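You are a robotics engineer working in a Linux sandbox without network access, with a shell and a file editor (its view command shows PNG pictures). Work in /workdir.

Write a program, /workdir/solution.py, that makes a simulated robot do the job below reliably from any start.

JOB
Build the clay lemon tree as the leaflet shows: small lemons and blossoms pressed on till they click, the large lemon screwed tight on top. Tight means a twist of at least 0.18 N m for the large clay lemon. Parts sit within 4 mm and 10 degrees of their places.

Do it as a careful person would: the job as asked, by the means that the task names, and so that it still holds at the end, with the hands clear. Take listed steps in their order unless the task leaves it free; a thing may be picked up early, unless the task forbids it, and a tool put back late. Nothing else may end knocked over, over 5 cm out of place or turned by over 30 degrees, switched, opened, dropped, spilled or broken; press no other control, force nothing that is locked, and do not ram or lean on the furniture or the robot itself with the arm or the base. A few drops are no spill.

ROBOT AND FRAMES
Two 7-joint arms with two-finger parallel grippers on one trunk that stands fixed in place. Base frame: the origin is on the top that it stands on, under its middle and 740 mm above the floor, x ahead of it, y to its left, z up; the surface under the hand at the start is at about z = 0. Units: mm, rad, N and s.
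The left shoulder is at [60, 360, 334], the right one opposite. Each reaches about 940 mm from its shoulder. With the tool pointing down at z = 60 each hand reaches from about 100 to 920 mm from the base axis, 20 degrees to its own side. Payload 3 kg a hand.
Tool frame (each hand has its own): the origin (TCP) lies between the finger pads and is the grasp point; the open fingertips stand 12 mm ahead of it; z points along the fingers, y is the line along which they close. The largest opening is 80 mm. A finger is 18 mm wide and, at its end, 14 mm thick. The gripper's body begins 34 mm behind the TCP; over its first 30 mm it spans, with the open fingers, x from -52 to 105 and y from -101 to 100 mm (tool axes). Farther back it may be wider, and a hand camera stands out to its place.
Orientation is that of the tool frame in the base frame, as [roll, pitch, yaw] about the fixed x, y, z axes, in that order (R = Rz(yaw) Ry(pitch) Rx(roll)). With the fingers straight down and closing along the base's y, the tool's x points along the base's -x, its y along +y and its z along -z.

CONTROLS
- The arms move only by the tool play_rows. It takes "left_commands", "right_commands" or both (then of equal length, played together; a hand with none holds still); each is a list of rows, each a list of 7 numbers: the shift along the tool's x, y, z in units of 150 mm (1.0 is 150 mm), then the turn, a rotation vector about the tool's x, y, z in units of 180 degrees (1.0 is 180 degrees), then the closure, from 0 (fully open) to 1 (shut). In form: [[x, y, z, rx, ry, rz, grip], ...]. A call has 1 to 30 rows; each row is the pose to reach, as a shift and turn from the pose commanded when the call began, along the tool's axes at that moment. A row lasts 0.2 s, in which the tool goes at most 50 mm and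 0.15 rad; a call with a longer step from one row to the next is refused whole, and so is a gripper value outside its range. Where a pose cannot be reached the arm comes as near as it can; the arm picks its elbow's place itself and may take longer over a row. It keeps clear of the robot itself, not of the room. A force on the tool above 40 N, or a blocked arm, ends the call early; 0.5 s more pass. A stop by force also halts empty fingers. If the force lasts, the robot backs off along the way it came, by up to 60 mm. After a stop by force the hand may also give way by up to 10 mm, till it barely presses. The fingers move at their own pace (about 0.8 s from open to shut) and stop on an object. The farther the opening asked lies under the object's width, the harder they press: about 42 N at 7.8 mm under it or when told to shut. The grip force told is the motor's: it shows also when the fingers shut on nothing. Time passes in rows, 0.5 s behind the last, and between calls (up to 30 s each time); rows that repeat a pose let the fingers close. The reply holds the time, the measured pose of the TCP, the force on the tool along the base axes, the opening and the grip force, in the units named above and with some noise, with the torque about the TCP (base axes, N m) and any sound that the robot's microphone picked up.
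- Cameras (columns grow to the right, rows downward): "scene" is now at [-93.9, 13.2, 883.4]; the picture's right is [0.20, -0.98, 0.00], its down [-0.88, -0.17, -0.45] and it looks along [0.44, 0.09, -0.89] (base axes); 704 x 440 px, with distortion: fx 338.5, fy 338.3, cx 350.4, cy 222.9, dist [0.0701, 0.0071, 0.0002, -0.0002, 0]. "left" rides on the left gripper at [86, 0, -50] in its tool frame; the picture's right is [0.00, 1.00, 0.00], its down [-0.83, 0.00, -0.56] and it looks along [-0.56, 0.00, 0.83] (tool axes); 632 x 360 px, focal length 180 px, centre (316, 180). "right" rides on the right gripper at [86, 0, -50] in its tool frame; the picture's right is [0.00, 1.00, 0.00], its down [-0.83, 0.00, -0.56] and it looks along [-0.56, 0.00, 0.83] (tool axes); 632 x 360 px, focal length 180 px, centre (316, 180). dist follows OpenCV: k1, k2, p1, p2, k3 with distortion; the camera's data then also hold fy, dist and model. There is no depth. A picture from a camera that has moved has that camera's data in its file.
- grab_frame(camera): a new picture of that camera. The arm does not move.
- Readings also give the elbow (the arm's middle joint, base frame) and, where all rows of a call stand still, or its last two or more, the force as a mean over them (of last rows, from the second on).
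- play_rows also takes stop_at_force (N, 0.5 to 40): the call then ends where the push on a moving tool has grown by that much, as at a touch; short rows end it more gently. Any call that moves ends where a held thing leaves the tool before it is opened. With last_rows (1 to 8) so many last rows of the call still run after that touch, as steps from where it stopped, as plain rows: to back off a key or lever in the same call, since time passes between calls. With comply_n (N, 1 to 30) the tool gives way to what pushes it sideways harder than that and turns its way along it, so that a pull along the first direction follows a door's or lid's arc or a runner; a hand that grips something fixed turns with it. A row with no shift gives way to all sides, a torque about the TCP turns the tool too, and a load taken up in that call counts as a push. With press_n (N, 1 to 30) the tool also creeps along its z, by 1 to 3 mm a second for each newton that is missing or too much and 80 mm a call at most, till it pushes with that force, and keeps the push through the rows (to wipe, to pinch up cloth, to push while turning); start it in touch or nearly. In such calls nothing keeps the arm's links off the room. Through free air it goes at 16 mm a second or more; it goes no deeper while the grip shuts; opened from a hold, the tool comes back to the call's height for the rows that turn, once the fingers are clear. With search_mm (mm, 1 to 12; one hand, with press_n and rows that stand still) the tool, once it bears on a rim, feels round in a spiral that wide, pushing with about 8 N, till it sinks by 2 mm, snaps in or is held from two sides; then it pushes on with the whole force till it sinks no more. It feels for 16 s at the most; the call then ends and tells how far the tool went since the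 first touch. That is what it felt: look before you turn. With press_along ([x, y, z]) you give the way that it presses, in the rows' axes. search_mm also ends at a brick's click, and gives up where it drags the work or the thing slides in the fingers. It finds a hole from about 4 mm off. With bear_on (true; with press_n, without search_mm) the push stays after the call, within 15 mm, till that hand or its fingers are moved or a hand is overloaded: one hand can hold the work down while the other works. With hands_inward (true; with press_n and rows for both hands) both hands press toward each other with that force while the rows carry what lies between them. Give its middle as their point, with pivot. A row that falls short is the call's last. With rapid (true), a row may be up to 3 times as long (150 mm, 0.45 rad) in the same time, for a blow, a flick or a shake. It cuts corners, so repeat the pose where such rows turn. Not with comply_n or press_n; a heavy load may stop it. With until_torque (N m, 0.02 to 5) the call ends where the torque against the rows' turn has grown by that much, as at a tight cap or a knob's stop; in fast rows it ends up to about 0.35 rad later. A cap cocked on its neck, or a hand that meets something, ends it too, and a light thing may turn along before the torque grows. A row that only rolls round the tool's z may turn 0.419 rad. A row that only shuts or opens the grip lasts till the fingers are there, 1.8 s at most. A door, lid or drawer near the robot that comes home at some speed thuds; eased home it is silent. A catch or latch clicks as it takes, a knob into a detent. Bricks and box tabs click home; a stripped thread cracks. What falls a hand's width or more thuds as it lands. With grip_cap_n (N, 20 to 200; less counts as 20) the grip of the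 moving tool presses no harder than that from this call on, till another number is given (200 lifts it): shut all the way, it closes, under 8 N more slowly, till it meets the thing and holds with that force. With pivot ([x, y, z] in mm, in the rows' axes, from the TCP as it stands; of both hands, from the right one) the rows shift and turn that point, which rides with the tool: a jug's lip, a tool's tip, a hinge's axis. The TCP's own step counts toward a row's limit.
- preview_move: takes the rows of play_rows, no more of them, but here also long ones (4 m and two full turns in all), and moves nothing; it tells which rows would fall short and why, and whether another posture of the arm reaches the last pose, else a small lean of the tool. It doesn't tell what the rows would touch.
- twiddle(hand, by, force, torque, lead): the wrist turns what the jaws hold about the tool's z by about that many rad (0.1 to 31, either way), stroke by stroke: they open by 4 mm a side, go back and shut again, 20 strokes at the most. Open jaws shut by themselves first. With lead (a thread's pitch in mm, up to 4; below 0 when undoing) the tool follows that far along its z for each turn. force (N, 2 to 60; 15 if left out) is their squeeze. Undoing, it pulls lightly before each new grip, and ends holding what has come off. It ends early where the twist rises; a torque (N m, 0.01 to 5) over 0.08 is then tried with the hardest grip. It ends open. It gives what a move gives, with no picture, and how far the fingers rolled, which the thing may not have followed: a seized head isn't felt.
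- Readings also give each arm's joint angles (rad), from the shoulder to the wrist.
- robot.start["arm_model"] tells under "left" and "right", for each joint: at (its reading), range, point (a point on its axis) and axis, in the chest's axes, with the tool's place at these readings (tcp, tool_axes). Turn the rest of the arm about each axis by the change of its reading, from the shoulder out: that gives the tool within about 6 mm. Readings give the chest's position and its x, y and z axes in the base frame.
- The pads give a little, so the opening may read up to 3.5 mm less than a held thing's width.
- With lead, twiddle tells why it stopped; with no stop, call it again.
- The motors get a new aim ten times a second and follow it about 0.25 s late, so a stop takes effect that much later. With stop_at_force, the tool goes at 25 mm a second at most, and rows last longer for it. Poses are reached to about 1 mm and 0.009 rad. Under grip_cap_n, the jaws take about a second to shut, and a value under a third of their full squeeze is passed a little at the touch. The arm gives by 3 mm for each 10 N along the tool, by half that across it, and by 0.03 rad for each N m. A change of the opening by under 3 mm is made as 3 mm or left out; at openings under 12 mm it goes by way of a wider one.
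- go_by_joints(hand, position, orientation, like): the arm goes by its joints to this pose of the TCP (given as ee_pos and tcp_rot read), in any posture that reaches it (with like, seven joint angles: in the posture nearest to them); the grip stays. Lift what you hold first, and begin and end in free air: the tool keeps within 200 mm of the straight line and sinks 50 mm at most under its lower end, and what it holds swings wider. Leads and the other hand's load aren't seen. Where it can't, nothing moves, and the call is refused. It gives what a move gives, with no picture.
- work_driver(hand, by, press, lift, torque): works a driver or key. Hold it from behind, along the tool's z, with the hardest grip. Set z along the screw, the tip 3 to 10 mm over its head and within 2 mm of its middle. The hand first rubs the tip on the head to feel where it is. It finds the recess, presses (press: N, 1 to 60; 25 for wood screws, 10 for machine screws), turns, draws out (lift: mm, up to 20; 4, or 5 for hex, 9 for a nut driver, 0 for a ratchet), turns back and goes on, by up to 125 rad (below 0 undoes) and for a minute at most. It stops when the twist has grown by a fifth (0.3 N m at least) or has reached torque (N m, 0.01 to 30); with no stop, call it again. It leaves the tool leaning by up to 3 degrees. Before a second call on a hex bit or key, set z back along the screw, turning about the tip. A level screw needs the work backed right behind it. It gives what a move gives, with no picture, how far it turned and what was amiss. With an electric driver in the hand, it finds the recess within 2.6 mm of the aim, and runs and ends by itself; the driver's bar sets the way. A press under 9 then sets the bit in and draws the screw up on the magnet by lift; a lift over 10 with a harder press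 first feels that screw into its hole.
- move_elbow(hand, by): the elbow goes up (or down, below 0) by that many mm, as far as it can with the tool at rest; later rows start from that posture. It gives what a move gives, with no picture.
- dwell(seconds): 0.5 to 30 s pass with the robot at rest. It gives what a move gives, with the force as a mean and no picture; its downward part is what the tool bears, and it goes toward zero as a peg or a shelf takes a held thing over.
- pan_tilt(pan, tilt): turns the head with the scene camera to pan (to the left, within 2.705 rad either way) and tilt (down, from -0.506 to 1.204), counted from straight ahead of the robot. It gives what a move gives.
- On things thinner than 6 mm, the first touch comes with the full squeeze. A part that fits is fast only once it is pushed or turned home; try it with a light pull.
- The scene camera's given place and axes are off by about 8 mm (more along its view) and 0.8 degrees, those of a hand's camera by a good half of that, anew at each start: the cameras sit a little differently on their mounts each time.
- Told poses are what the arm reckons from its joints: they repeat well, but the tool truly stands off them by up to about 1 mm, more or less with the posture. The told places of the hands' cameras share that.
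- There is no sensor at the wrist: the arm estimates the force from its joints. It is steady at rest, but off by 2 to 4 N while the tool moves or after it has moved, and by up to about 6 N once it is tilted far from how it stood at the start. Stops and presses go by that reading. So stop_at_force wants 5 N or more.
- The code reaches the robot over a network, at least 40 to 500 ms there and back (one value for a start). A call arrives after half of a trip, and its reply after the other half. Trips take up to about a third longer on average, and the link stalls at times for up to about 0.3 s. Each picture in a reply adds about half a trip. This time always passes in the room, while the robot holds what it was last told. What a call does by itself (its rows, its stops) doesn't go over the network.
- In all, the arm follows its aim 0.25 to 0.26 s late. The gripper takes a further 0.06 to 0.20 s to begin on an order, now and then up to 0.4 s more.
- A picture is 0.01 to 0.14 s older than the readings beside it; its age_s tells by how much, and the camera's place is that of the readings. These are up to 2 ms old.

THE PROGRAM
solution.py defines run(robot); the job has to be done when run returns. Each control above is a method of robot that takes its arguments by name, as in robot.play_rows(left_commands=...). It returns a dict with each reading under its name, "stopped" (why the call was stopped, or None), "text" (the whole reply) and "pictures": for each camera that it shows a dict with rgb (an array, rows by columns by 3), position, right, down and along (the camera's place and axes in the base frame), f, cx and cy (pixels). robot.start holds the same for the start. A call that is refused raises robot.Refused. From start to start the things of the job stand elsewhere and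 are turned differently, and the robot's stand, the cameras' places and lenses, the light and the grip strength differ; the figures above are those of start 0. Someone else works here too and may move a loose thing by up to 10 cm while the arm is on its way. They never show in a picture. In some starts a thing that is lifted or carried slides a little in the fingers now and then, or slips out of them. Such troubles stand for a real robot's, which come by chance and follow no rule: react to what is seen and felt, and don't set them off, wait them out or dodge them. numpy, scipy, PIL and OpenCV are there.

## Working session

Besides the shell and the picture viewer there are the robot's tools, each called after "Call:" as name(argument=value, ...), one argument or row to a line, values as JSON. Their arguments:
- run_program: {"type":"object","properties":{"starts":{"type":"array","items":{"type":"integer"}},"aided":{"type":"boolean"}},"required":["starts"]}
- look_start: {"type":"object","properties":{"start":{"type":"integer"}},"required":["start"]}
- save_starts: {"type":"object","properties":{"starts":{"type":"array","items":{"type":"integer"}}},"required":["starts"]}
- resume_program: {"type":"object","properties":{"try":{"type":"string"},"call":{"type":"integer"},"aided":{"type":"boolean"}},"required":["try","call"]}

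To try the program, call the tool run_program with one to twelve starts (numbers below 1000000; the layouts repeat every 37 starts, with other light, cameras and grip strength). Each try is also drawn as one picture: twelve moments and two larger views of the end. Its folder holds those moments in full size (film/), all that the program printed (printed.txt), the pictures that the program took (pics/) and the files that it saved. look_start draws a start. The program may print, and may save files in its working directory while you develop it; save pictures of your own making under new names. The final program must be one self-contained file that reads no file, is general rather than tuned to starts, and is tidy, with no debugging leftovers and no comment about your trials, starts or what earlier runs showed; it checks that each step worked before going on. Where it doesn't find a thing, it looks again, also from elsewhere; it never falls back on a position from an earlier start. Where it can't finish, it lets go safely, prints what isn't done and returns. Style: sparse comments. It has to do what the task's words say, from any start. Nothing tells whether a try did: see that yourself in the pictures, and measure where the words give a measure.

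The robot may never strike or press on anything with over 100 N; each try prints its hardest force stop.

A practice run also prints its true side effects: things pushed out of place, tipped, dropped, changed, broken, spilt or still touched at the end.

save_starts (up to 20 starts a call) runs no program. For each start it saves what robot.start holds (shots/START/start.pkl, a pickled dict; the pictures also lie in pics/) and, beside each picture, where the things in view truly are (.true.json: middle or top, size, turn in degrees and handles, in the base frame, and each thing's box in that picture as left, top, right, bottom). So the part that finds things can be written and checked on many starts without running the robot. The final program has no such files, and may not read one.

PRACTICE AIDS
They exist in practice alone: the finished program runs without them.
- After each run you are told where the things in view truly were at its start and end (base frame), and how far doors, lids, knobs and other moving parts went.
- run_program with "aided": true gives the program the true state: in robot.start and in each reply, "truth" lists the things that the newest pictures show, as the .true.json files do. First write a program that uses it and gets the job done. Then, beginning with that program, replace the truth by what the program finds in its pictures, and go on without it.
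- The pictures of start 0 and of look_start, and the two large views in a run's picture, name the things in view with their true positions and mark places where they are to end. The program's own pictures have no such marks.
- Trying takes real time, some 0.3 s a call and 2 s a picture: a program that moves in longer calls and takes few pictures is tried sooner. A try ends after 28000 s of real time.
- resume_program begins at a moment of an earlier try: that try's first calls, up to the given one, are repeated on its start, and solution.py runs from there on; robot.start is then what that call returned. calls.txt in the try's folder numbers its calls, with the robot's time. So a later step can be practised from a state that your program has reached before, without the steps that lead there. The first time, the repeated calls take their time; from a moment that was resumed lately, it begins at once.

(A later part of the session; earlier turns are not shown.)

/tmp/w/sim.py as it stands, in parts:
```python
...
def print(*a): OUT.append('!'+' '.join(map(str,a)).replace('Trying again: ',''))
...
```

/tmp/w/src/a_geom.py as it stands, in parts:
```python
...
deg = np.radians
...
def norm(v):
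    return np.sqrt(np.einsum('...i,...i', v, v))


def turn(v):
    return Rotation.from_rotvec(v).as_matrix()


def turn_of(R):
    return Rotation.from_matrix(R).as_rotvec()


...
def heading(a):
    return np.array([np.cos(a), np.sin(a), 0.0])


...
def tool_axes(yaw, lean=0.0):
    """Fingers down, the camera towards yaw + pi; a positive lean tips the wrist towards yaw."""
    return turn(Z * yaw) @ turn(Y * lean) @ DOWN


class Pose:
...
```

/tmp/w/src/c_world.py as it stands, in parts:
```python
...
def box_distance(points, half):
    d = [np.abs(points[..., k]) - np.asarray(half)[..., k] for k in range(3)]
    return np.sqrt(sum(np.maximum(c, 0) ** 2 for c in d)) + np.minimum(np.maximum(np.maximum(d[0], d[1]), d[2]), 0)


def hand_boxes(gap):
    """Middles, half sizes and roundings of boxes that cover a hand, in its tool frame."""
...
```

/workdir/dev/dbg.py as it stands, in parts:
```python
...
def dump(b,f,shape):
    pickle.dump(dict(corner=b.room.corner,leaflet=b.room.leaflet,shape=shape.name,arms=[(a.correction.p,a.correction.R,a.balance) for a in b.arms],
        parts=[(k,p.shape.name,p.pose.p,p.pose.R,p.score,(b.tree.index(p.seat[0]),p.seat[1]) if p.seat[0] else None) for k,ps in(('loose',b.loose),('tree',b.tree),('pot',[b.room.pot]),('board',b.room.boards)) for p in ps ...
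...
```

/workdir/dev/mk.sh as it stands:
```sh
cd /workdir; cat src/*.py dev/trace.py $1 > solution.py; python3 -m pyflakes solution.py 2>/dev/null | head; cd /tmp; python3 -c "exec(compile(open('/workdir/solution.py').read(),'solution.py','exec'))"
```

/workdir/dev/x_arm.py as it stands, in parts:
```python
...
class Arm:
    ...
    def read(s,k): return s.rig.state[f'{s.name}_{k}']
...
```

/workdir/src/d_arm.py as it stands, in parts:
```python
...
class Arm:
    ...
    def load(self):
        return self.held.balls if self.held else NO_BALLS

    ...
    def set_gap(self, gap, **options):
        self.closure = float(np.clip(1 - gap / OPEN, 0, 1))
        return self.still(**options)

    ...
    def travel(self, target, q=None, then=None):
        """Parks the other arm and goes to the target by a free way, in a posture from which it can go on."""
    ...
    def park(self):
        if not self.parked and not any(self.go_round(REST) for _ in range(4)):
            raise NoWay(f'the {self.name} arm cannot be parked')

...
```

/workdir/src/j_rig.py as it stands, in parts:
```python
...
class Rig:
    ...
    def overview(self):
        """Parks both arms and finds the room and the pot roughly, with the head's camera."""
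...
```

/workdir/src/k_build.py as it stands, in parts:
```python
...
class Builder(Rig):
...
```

```bash
cd /workdir && ls -t dev | head -30; ls -t /tmp/*.py | head -20; ls runs | tail -30
```

```text
trace.py
lay
x_probe.py
t_hold2.py
t_trunk.py
show.py
dbg.py
t_self.py
e_self.py
t_find2.py
t_signs.py
reach.py
lib.py
sim.py
t_leaf.py
t_leaf0.py
leafview.py
sum.sh
x_refuse.py
presses.py
t_hold.py
t_flip.py
t3.py
lg.sh
ed.py
t2.py
t.py
e5.py
mk.sh
t_find.py
/tmp/sh2.py
/tmp/sh.py
/tmp/e1.py
/tmp/rs2.py
/tmp/tr.py
/tmp/sh3.py
/tmp/rs.py
/tmp/an.py
/tmp/foot.py
/tmp/e.py
/tmp/t.py
/tmp/t4.py
/tmp/t3.py
/tmp/t2.py
/tmp/x.py
/tmp/prof.py
/tmp/mk.py
/tmp/fix.py
024_start0
025_start0
026_start0
026_start3
027_start0
028_start1
028_start10
028_start12
028_start15
028_start2
028_start4
029_start12
030_start4
031_start1
031_start10
031_start12
031_start13
031_start15
031_start17
031_start2
031_start5
032_start10
033_start38
033_start41
033_start47
033_start51
033_start52
033_start6
033_start68
033_start8
Context 4: dev/sim.py N.. = offline planning run (kinematics only; dev/lay/N.pkl real surveys, else truth); dev/ed.py has sub()/between() edit helpers. trace.py writes ckN.pkl checkpoints.
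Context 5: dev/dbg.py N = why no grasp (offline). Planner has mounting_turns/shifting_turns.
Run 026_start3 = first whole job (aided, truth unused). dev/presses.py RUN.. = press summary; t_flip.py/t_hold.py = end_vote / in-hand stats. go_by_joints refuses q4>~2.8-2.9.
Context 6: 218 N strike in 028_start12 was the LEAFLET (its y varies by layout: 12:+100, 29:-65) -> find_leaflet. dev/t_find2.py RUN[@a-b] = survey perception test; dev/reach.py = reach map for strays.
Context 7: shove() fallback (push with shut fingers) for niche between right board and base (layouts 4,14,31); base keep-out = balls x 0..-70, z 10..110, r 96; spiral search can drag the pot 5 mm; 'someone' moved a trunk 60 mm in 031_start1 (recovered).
```

```bash
cd /workdir && cat dev/x_probe.py; ls runs/032_start10; head -c 3500 runs/032_start10/printed.txt; cat /tmp/an.py | head -40
```

```text
def run(robot):
    import pickle,re
    b=Builder(robot); b.overview(); rnd=np.random.default_rng(0); out=[]
    foot=b.arms[0].shoulder*(X+Y)
    def axis_gap(T,gap):
        m,h,r=hand_boxes(gap); loc=(np.vstack([np.linspace(foot+Z*z,foot+Z*z-X*100,6) for z in range(0,140,20)])-T.p)@T.R
        return (box_distance(loc[:,None]-m,h)-r).min()
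    for arm in b.arms:
        arm.set_gap(56)
        for yaw0 in (0,0.8,1.6,2.4,3.1,-2.4,-1.6,-.8):
            T0=Pose((120 if arm.name=='left' else 170,130 if arm.name=='right' else 100,230),tool_axes(yaw0))
            try: arm.travel(T0)
            except Trouble as e: print(e); continue
            for k in range(30):
                out_=heading(rnd.uniform(-2.0,-1.2)); R=turn(np.cross(Z,out_+X*rnd.uniform(0,1))*rnd.uniform(-.1,.7))@turn(out_*rnd.normal(0,.15))@tool_axes(yaw0+rnd.uniform(-.5,.5))
                z=rnd.choice([20,30,65]); d=60; o=foot-X*rnd.uniform(0,110)
                while axis_gap(Pose(o+out_*d+Z*z,R),56)<145: d+=3
                now=arm.pose; poses=[Pose(o+out_*(d-2.5*i)+Z*z,R) for i in range(30)]
                rows=[[*(now.R.T@(T.p-now.p)/150).tolist(),*(turn_of(now.R.T@T.R)/np.pi).tolist(),arm.closure] for T in poses]
                try: t=robot.preview_move(**{arm.name+'_commands':rows})['text']
                except robot.Refused as e: t='REFUSED '+str(e)
                out.append(dict(arm=arm.name,q=arm.q,p=[T.p for T in poses],R=R,text=t))
        arm.park()
    pickle.dump(out,open('probe.pkl','wb')); print(len(out))
calls.txt
film
film.png
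pics
printed.txt
probe.pkl
solution.py
the left arm cannot reach [120. 100. 230.]
the left arm cannot reach [120. 100. 230.]
the left arm cannot reach [120. 100. 230.]
the left arm cannot reach [120. 100. 230.]
the left arm cannot reach [120. 100. 230.]
the left arm cannot reach [120. 100. 230.]
the left arm cannot reach [120. 100. 230.]
the left arm cannot reach [120. 100. 230.]
240
exec(open('/workdir/dev/lib.py').read()); import re,collections
np.set_printoptions(suppress=True,precision=1,linewidth=200)
out=pickle.load(open('runs/032_start10/probe.pkl','rb')); c=collections.Counter(); D=[]
for o in out:
    m=re.search(r'\(row (\d+): ([^;]*);',o['text'])
    c[(m.group(2)[:40],int(m.group(1))==1) if m else o['text'][:30]]+=1
    if m and int(m.group(1))>1 and 'meet' in m.group(2):
        k=int(m.group(1))-1; D.append((o['p'][k-1],o['R'],m.group(2)))
print(c)
foot=np.array([60,360,0.]); m,h,r=hand_boxes(56)
rows=[]
for p,R,t in D:
    best=[]
    pts=np.array([foot+(x,0,z) for x in (0,-30,-60,-90) for z in (10,60,110)])
    d=(box_distance(((pts-p)@R)[:,None]-m,h)-r); i,j=np.unravel_index(d.argmin(),d.shape)
    rows.append([*p,np.degrees(angle(R[:,2],-Z)),d.min(),pts[i][0],pts[i][2],j,box_gaps(p[None],R[None],56,np.vstack([balls([foot + (x, y, 15) for x in (-35, -85) for y in (-30, 30)],94)]))[0],'other' in t])
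rows=np.array(rows); rows=rows[np.argsort(rows[:,0])]; print(rows[::2])
P=np.array([d[0] for d in D]); Rs=np.array([d[1] for d in D])
def dist(c): return (box_distance(np.einsum('ni,nij->nj',c-P,Rs)[:,None]-m,h)-r).min(1)
print('max radius (2nd..10th pct) by x (rows) and z (cols)')
for x in (60,30,0,-30,-60,-90):
    print(x,[np.percentile(dist(np.array([x,360,z])),[0,8]).round().tolist() for z in (10,40,70,100,130,160,220)])
class B: pass
a=Arm.__new__(Arm); a.shoulder=np.array([60,360,334.]); col=a.column_balls(); post=col[np.abs(col[:,1])<1]
print('post gaps',np.percentile(box_gaps(P,Rs,56,post-(0,0,0,2)),[0,5,10,20,30]))
def test(name,b):
    g=box_gaps(P,Rs,56,np.vstack([b,post,chain_of_balls(foot+Z*200,foot+Z*334,88,25)])-(0,0,0,2)); print(name,np.percentile(g,[0,5,25,50,75,90,95]))
test('now',col)
main=np.vstack([chain_of_balls(foot + Z * 130, foot+Z*334, 60, 25), chain_of_balls(foot + Z * 10, foot + Z * 110, 98, 20)])
test('a',np.vstack([main,balls([foot+(x,0,z) for x in(-30,-60) for z in (20,60,100)],98)]))
test('b',np.vstack([main,balls([foot+(x,0,z) for x in(-30,-60) for z in (20,65,110)],96),balls(foot+(-100,0,30),96)]))
test('c',np.vstack([main,balls([foot+(x,0,z) for x in(-35,-70) for z in (20,65,110)],96)]))
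```

```bash
cd /workdir && cat > dev/x_probe2.py <<'E'

def run(robot):
    import pickle,re
    b=Builder(robot); b.overview(); rnd=np.random.default_rng(0); out=[]
    foot=b.arms[1].shoulder*(X+Y); arm=b.arms[0]
    def axis_gap(T,gap):
        m,h,r=hand_boxes(gap); loc=(np.array([foot+Z*z for z in range(0,140,20)])-T.p)@T.R
        return (box_distance(loc[:,None]-m,h)-r).min()
    for gap in (0,42):
        arm.set_gap(gap)
        for about,sign in ((0,1),(np.pi,-1),(np.pi/2,0),(-np.pi/2,0)):
            a0=deg(45)
            T0=Pose((230,-230,150),turn(np.cross(Z,heading(a0))*0.5)@tool_axes(a0+about))
            try: arm.travel(T0)
            except Trouble as e: print(e); continue
            for k in range(36):
                a=deg(rnd.uniform(10,60)); lean=rnd.uniform(0.15,1.1); a2=a+rnd.uniform(-.1,.7)
                R=turn(np.cross(Z,heading(a2))*lean)@tool_axes(a2+about)
                z=rnd.choice([18,30]); d=60
                while axis_gap(Pose(foot+heading(a)*d+Z*z,R),gap)<125: d+=2
                now=arm.pose; poses=[Pose(foot+heading(a)*(d-2.5*i)+Z*z,R) for i in range(30)]
                rows=[[*(now.R.T@(T.p-now.p)/150).tolist(),*(turn_of(now.R.T@T.R)/np.pi).tolist(),arm.closure] for T in poses]
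                try: t=robot.preview_move(**{arm.name+'_commands':rows})['text']
                except robot.Refused as e: t='REFUSED '+str(e)
                out.append(dict(arm=arm.name,q=arm.q,p=[T.p for T in poses],R=R,text=t,gap=gap,about=about,lean=lean,a=a,a2=a2))
    arm.park()
    pickle.dump(out,open('probe.pkl','wb')); print(len(out))
E
sh dev/mk.sh dev/x_probe2.py
```

```text
(no output)
```

Call:
run_program(
  starts=[4],
)

```text
start 4: the program ran to its end; ended at 105 s after 307 calls; force stops 0; side effects: none; picture: runs/034_start4/film.png
truly, at the start (base frame, mm): majolica pot middle [358.0, 79.0, 100.0], turned 162.0 degrees; long trunk piece middle [242.0, 303.0, 27.0], turned 64.0 degrees; long trunk piece middle [312.0, 428.0, 27.0], turned 97.0 degrees; short trunk piece middle [255.0, 374.0, 18.0], turned 106.0 degrees; large leafy branch middle [368.0, 308.0, 19.0], turned -91.0 degrees; small leafy branch middle [418.0, -306.0, 19.0], turned -66.0 degrees; small clay lemon middle [270.0, -120.0, 31.0], turned -90.0 degrees; small clay lemon middle [310.0, -187.0, 24.0], turned -14.0 degrees; small clay lemon middle [302.0, -244.0, 25.0], turned -92.0 degrees; small clay lemon middle [300.0, -296.0, 25.0], turned 143.0 degrees; white clay blossom middle [190.0, -94.0, 20.0], turned -107.0 degrees; white clay blossom middle [145.0, -189.0, 11.0], turned -80.0 degrees; white clay blossom middle [212.0, -236.0, 20.0], turned -90.0 degrees; white clay blossom middle [161.0, -281.0, 10.0], turned 125.0 degrees; small clay lemon middle [349.0, -108.0, 25.0], turned 173.0 degrees; small clay lemon middle [440.0, -181.0, 25.0], turned -144.0 degrees
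truly, at the end (base frame, mm): majolica pot middle [358.0, 79.0, 100.0], turned 162.0 degrees; long trunk piece middle [242.0, 303.0, 27.0], turned 64.0 degrees; long trunk piece middle [312.0, 428.0, 27.0], turned 97.0 degrees; short trunk piece middle [255.0, 374.0, 18.0], turned 106.0 degrees; large leafy branch middle [368.0, 308.0, 19.0], turned -91.0 degrees; small leafy branch middle [418.0, -306.0, 19.0], turned -66.0 degrees; small clay lemon middle [270.0, -120.0, 31.0], turned -90.0 degrees; small clay lemon middle [310.0, -187.0, 24.0], turned -14.0 degrees; small clay lemon middle [302.0, -244.0, 25.0], turned -92.0 degrees; small clay lemon middle [300.0, -296.0, 25.0], turned 143.0 degrees; white clay blossom middle [190.0, -94.0, 20.0], turned -107.0 degrees; white clay blossom middle [145.0, -189.0, 11.0], turned -80.0 degrees; white clay blossom middle [212.0, -236.0, 20.0], turned -90.0 degrees; white clay blossom middle [161.0, -281.0, 10.0], turned 125.0 degrees; small clay lemon middle [349.0, -108.0, 25.0], turned 173.0 degrees; small clay lemon middle [440.0, -181.0, 25.0], turned -144.0 degrees
288
```

```bash
cd /workdir && cat > /tmp/an2.py <<'E'
exec(open('/workdir/dev/lib.py').read()); import re,collections
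np.set_printoptions(suppress=True,precision=0,linewidth=200)
out=pickle.load(open('runs/034_start4/probe.pkl','rb')); c=collections.Counter(); D=[]
foot=np.array([60,-360,0.]); rows=[]
for o in out:
    m=re.search(r'\(row (\d+): ([^;]*);',o['text'])
    c[(m.group(2)[:40],int(m.group(1))==1) if m else o['text'][:30]]+=1
    if m and int(m.group(1))>1 and 'meet' in m.group(2):
        k=int(m.group(1))-1; p,R=o['p'][k-1],o['R']; mm,h,r=hand_boxes(o['gap'])
        pts=np.array([foot+(x,0,z) for x in (0,-35,-70) for z in range(10,111,20)])
        d=(box_distance(((pts-p)@R)[:,None]-mm,h)-r); i,j=np.unravel_index(d.argmin(),d.shape)
        rows.append([o['gap'],np.degrees(o['about']),np.degrees(o['lean']),np.degrees(o['a']),np.degrees(o['a2']-o['a']),p[2],norm((p-foot)[:2]),d.min(),j,d[:,:10].min(),d[:,10:].min(),pts[i][2]])
        D.append((p,R,o['gap']))
print(c); rows=np.array(rows); pickle.dump(D,open('/tmp/D2.pkl','wb'))
print('gap about lean a da z radius dmin box body finger z')
for g in (0,42):
  for ab in (0,180,90,-90):
    r=rows[(rows[:,0]==g)&(np.abs(rows[:,1]-ab)<1)]; print(r[np.argsort(r[:,2])][::3])
E
python3 /tmp/an2.py
```

```text
Counter({("the arm would meet the robot's body", False): 262, ('the arm would meet the other arm', False): 25, ("the arm would meet the robot's body", True): 1})
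gap about lean a da z radius dmin box body finger z
[[  0.   0.   9.  46.  29.  18. 187. 103.   4. 103. 168.  90.]
 [  0.   0.  18.  46.  34.  18. 170. 100.   4. 100. 152. 110.]
 [  0.   0.  23.  42.  -4.  18. 176.  94.   4.  94. 162. 110.]
 [  0.   0.  27.  40.  12.  18. 170.  96.   4.  96. 155. 110.]
 [  0.   0.  32.  25.  -4.  30. 160.  95.   4.  95. 146. 110.]
 [  0.   0.  35.  26.  35.  18. 148.  98.   4.  98. 129. 110.]
 [  0.   0.  40.  28.   9.  30. 146.  98.   4.  98. 130. 110.]
 [  0.   0.  44.  44.  26.  30. 139. 102.   4. 102. 120. 110.]
 [  0.   0.  48.  16.  37.  30. 131. 104.   4. 104. 111. 110.]
 [  0.   0.  52.  33.   5.  30. 125. 102.   4. 102. 109. 110.]
 [  0.   0.  58.  51.  22.  18. 114.  96.  10. 101.  96.  10.]
 [  0.   0.  60.  60.  15.  30. 117. 100.  10. 111. 100.  30.]]
[[  0. 180.  12.  53.  12.  18. 148. 103.   3. 103. 134.  70.]
 [  0. 180.  19.  26.  35.  30. 139. 100.   3. 100. 121.  90.]
 [  0. 180.  19.  39.  31.  18. 139. 101.   3. 101. 122.  70.]
 [  0. 180.  24.  38.  13.  18. 136. 104.   3. 104. 120.  90.]
 [  0. 180.  30.  19.  -3.  30. 125. 103.   3. 103. 112.  90.]
 [  0. 180.  35.  50.  32.  30. 126. 103.   3. 103. 107.  90.]
 [  0. 180.  36.  33.  30.  18. 123. 102.   3. 102. 104.  90.]
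 [  0. 180.  40.  20.  22.  30. 116.  99.  11. 102.  99.  30.]
 [  0. 180.  44.  40.  36.  30. 119.  99.  11. 105.  99.  30.]
 [  0. 180.  47.  24.  38.  30. 116.  96.  11. 104.  96.  30.]
 [  0. 180.  58.  30.  -4.  18.  95.  81.  10. 107.  81.  10.]
 [  0. 180.  61.  41.  11.  30. 117. 101.  11. 130. 101.  30.]]
[[  0.  90.  10.  14.  21.  18. 190.  97.   1.  97. 163.  90.]
 [  0.  90.  13.  55.  26.  18. 184.  97.   1.  97. 159.  90.]
 [  0.  90.  15.  37.  13.  18. 189.  98.   0.  98. 164.  70.]
 [  0.  90.  21.  30.  29.  18. 174.  96.   0.  96. 152.  90.]
 [  0.  90.  28.  60.   2.  18. 172. 100.   0. 100. 154.  90.]
 [  0.  90.  33.  48.  21.  18. 164.  96.   0.  96. 144. 110.]
 [  0.  90.  38.  51.  32.  30. 154.  96.   0.  96. 134. 110.]
 [  0.  90.  40.  48.  -1.  18. 152.  97.   0.  97. 134. 110.]
 [  0.  90.  45.  19.  11.  18. 144.  96.   0.  96. 125. 110.]
 [  0.  90.  48.  16.   7.  30. 140. 100.   0. 100. 122. 110.]
 [  0.  90.  52.  49.   9.  30. 134. 100.   0. 100. 116. 110.]
 [  0.  90.  55.  47.   1.  18. 129. 100.   0. 100. 111. 110.]]
[[  0. -90.  12.  20.  30.  30. 180.  94.   1.  94. 154.  90.]
 [  0. -90.  15.  20.  17.  30. 186.  97.   0.  97. 161.  90.]
 [  0. -90.  20.  30.  37.  30. 168.  94.   1.  94. 145. 110.]
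 [  0. -90.  25.  27.  19.  30. 174.  96.   0.  96. 154. 110.]
 [  0. -90.  29.  41.  20.  30. 168.  96.   0.  96. 148. 110.]
 [  0. -90.  32.  36.  -4.  18. 166.  99.   0.  99. 148. 110.]
 [  0. -90.  37.  47.  15.  30. 158.  96.   0.  96. 138. 110.]
 [  0. -90.  43.  29.  21.  30. 150.  97.   0.  97. 130. 110.]
 [  0. -90.  43.  28.  25.  30. 148.  97.   0.  97. 128. 110.]
 [  0. -90.  48.  58.  39.  30. 160. 117.   0. 117. 141. 110.]
 [  0. -90.  57.  54.  -4.  18. 124. 100.   0. 100. 107. 110.]
 [  0. -90.  60.  54.   6.  18. 120. 100.   0. 100. 103. 110.]]
[[ 42.   0.   9.  23.  27.  30. 186. 100.   4. 100. 162. 110.]
 [ 42.   0.  13.  43.  21.  30. 191. 102.   4. 102. 171. 110.]
 [ 42.   0.  21.  45.   1.  18. 180.  95.   4.  95. 169. 110.]
 [ 42.   0.  26.  14.  37.  30. 156.  98.   4.  98. 127. 110.]
 [ 42.   0.  32.  43.   1.  30. 160.  96.   4.  96. 147. 110.]
 [ 42.   0.  35.  11.   3.  30. 154.  96.   4.  96. 140. 110.]
 [ 42.   0.  42.  29.  25.  18. 142.  99.   4.  99. 118. 110.]
 [ 42.   0.  44.  22.   6.  18. 138.  96.   4.  96. 123. 110.]
 [ 42.   0.  45.  24.  20.  30. 136. 101.   4. 101. 114. 110.]
 [ 42.   0.  48.  24.  20.  30. 133. 104.   4. 104. 111. 110.]
 [ 42.   0.  54.  36.  24.  18. 123.  99.  10. 101.  99.  10.]
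 [ 42.   0.  58.  28.  29.  30. 127. 100.  10. 117. 100.  30.]]
[[ 42. 180.   9.  52.  27.  30. 149. 102.   3. 102. 126.  90.]
 [ 42. 180.  15.  50.  -0.  30. 142. 103.   3. 103. 132.  90.]
 [ 42. 180.  17.  34.  -2.  30. 140. 102.   3. 102. 129.  90.]
 [ 42. 180.  21.  43.  21.  18. 140. 103.   3. 103. 119.  90.]
 [ 42. 180.  22.  23.  30.  18. 137. 102.   3. 102. 112.  90.]
 [ 42. 180.  27.  50.   6.  18. 130. 103.   3. 103. 116.  90.]
 [ 42. 180.  30.  36.  30.  18. 134. 106.   3. 106. 107.  90.]
 [ 42. 180.  39.  20.  22.  30. 120.  98.  11. 105.  98.  30.]
 [ 42. 180.  44.  53.   7.  18. 109.  95.  11. 103.  95.  10.]
 [ 42. 180.  52.  22.  15.  18. 101.  83.  11. 103.  83.  10.]
 [ 42. 180.  55.  48.   0.  18.  96.  84.  11. 104.  84.  10.]
 [ 42. 180.  61.  31.  15.  18.  98.  81.  11. 111.  81.  10.]]
[[ 42.  90.   9.  53.  23.  30. 190.  97.   1.  97. 144.  90.]
 [ 42.  90.  13.  28.  24.  30. 184.  96.   1.  96. 140. 110.]
 [ 42.  90.  17.  26.  40.  30. 167.  94.   1.  94. 130. 110.]
 [ 42.  90.  19.  38.  29.  18. 176.  97.   1.  97. 136.  90.]
 [ 42.  90.  22.  41.   4.  18. 178.  98.   0.  98. 139.  90.]
 [ 42.  90.  26.  33.  28.  18. 168.  95.   0.  95. 131.  90.]
 [ 42.  90.  36.  48.  33.  30. 156.  96.   0.  96. 123. 110.]
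 [ 42.  90.  39.  54.  27.  30. 154.  96.   0.  96. 120. 110.]
 [ 42.  90.  44.  51.   4.  18. 146.  97.   0.  97. 113. 110.]
 [ 42.  90.  50.  43.   9.  18. 138. 100.   0. 100. 106. 110.]
 [ 42.  90.  53.  12.  36.  18. 132.  94.   0.  94. 103. 110.]
 [ 42.  90.  57.  51.   5.  18. 134. 105.  10. 108. 105.  50.]]
[[ 42. -90.  11.  29.  38.  30. 171.  93.   1.  93. 131.  90.]
 [ 42. -90.  17.  11.   8.  30. 184.  97.   0.  97. 142.  90.]
 [ 42. -90.  24.  53.   7.  30. 179. 101.   0. 101. 141. 110.]
 [ 42. -90.  30.  44.  17.  18. 168.  97.   0.  97. 131.  90.]
 [ 42. -90.  36.  51.  14.  30. 162.  99.   0.  99. 126. 110.]
 [ 42. -90.  38.  45.  14.  30. 156.  96.   0.  96. 120. 110.]
 [ 42. -90.  39.  31.  11.  18. 154.  96.   0.  96. 119. 110.]
 [ 42. -90.  44.  58.  36.  30. 146.  97.   0.  97. 115. 110.]
 [ 42. -90.  47.  44.  25.  30. 142.  97.   0.  97. 109. 110.]
 [ 42. -90.  50.  27.  29.  18. 138.  96.   0.  96. 107. 110.]
 [ 42. -90.  53.  29.   7.  30. 135. 103.   0. 103. 104. 110.]
 [ 42. -90.  54.  44.  21.  18. 135. 101.   0. 101. 105. 110.]]
```

```bash
cd /workdir && cat >> /tmp/an2.py <<'E'
print('-----'); r=rows[(rows[:,6]<128)]; print(r[np.lexsort((r[:,6],r[:,5]))])
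E
python3 /tmp/an2.py | sed -n '/^-----/,$p'
```

```text
-----
[[  0. 180.  58.  30.  -4.  18.  95.  81.  10. 107.  81.  10.]
 [  0. 180.  62.  34.   3.  18.  95.  81.  11. 112.  81.  10.]
 [ 42. 180.  55.  48.   0.  18.  96.  84.  11. 104.  84.  10.]
 [ 42. 180.  53.  34.   2.  18.  98.  85.  11. 104.  85.  10.]
 [ 42. 180.  61.  31.  15.  18.  98.  81.  11. 111.  81.  10.]
 [ 42. 180.  52.  22.  15.  18. 101.  83.  11. 103.  83.  10.]
 [  0. 180.  58.  30.  20.  18. 102.  84.  11. 109.  84.  10.]
 [ 42. 180.  48.  22.  18.  18. 108.  88.  11. 104.  88.  10.]
 [ 42. 180.  44.  53.   7.  18. 109.  95.  11. 103.  95.  10.]
 [  0.   0.  59.  41.  14.  18. 112.  95.  10. 100.  95.  10.]
 [  0.   0.  59.  50.   6.  18. 112.  97.  10. 101.  97.  10.]
 [  0. 180.  43.  53.  17.  18. 114.  97.  11. 104.  97.  10.]
 [  0.   0.  58.  51.  22.  18. 114.  96.  10. 101.  96.  10.]
 [ 42. 180.  55.  47.  35.  18. 116.  87.  11. 112.  87.  10.]
 [ 42.   0.  56.  49.   9.  18. 119. 101.   4. 101. 103. 110.]
 [  0.  90.  60.  26.   3.  18. 119.  99.   0.  99. 101. 110.]
 [ 42. 180.  48.  58.  36.  18. 119.  89.  11. 106.  89.  10.]
 [ 42. 180.  41.  54.  30.  18. 119.  92.  11. 103.  92.  10.]
 [  0. -90.  61.  20.  25.  18. 120.  97.   0.  97. 101. 110.]
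 [  0. -90.  62.  39.  33.  18. 120.  97.   0.  97. 101. 110.]
 [  0. -90.  60.  54.   6.  18. 120. 100.   0. 100. 103. 110.]
 [  0. 180.  39.  39.  31.  18. 121. 102.  11. 102. 102.  10.]
 [ 42.   0.  53.  18.  -5.  18. 122.  98.   4.  98. 108. 110.]
 [ 42. 180.  34.  49.   0.  18. 122. 105.   3. 105. 110.  90.]
 [  0.   0.  53.  54.  16.  18. 122. 100.   4. 100. 105. 110.]
 [ 42.   0.  54.  36.  24.  18. 123.  99.  10. 101.  99.  10.]
 [ 42. 180.  39.  47.  39.  18. 123.  92.  11. 103.  92.  10.]
 [  0. 180.  36.  33.  30.  18. 123. 102.   3. 102. 104.  90.]
 [  0. -90.  57.  54.  -4.  18. 124. 100.   0. 100. 107. 110.]
 [  0. -90.  58.  45.  32.  18. 126.  97.   0.  97. 107. 110.]
 [  0. 180.  29.  52.   9.  18. 128. 103.   3. 103. 113.  90.]
 [ 42.   0.  49.  43.   2.  18. 128.  98.   4.  98. 115. 110.]
 [ 42. 180.  60.  24.  -5.  30. 113.  98.  10. 126.  98.  30.]
 [ 42.   0.  57.  41.   2.  30. 115. 102.  10. 104. 102.  30.]
 [  0. 180.  55.  47.   6.  30. 115. 100.  11. 123. 100.  30.]
 [  0. 180.  47.  24.  38.  30. 116.  96.  11. 104.  96.  30.]
 [  0. 180.  51.  10.  39.  30. 116.  96.  11. 104.  96.  30.]
 [  0. 180.  40.  20.  22.  30. 116.  99.  11. 102.  99.  30.]
 [  0.   0.  55.  10.  -4.  30. 116. 101.   4. 101. 102. 110.]
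 [  0. 180.  45.  17.  27.  30. 117.  98.  11. 106.  98.  30.]
 [  0. 180.  61.  41.  11.  30. 117. 101.  11. 130. 101.  30.]
 [  0.   0.  60.  60.  15.  30. 117. 100.  10. 111. 100.  30.]
 [  0. 180.  45.  51.  38.  30. 118.  99.  11. 104.  99.  30.]
 [  0. 180.  41.  38.  33.  30. 119.  99.  11. 102.  99.  30.]
 [  0. 180.  58.  34.  29.  30. 119.  99.  11. 123.  99.  30.]
 [  0. 180.  44.  40.  36.  30. 119.  99.  11. 105.  99.  30.]
 [  0. 180.  62.  14.  20.  30. 119. 101.  11. 131. 101.  30.]
 [ 42. 180.  62.  31.  13.  30. 119. 101.  11. 134. 101.  30.]
 [ 42. 180.  39.  20.  22.  30. 120.  98.  11. 105.  98.  30.]
 [ 42. 180.  54.  33.  18.  30. 121. 100.  11. 123. 100.  30.]
 [  0.   0.  63.  29.  39.  30. 121. 101.  10. 116. 101.  30.]
 [ 42. 180.  62.  32.  14.  30. 121. 103.  11. 135. 103.  30.]
 [  0. 180.  36.  54.  10.  30. 122. 106.   3. 106. 107.  90.]
 [  0.  90.  62.  31.  39.  30. 122. 101.   0. 101. 104. 110.]
 [  0. -90.  60.  38.  12.  30. 123. 102.   0. 102. 105. 110.]
 [  0. 180.  36.  14.  28.  30. 123. 102.   3. 102. 104.  90.]
 [  0.   0.  51.  52.   5.  30. 125. 101.   4. 101. 109. 110.]
 [  0.   0.  52.  33.   5.  30. 125. 102.   4. 102. 109. 110.]
 [ 42.   0.  61.  55.  22.  30. 125. 102.  10. 119. 102.  30.]
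 [  0. 180.  30.  19.  -3.  30. 125. 103.   3. 103. 112.  90.]
 [  0. 180.  35.  50.  32.  30. 126. 103.   3. 103. 107.  90.]
 [ 42.   0.  58.  28.  29.  30. 127. 100.  10. 117. 100.  30.]
 [ 42. 180.  29.  28.   5.  30. 128. 104.   3. 104. 114.  90.]]
```

```bash
cd /workdir
sh dev/mk.sh && python3 dev/sim.py 20 2>&1 | tail -3
```

```text
20 ok 75s 394c [sl84R-75c8>90] [b69L60c12>0] sl88L60c9
```

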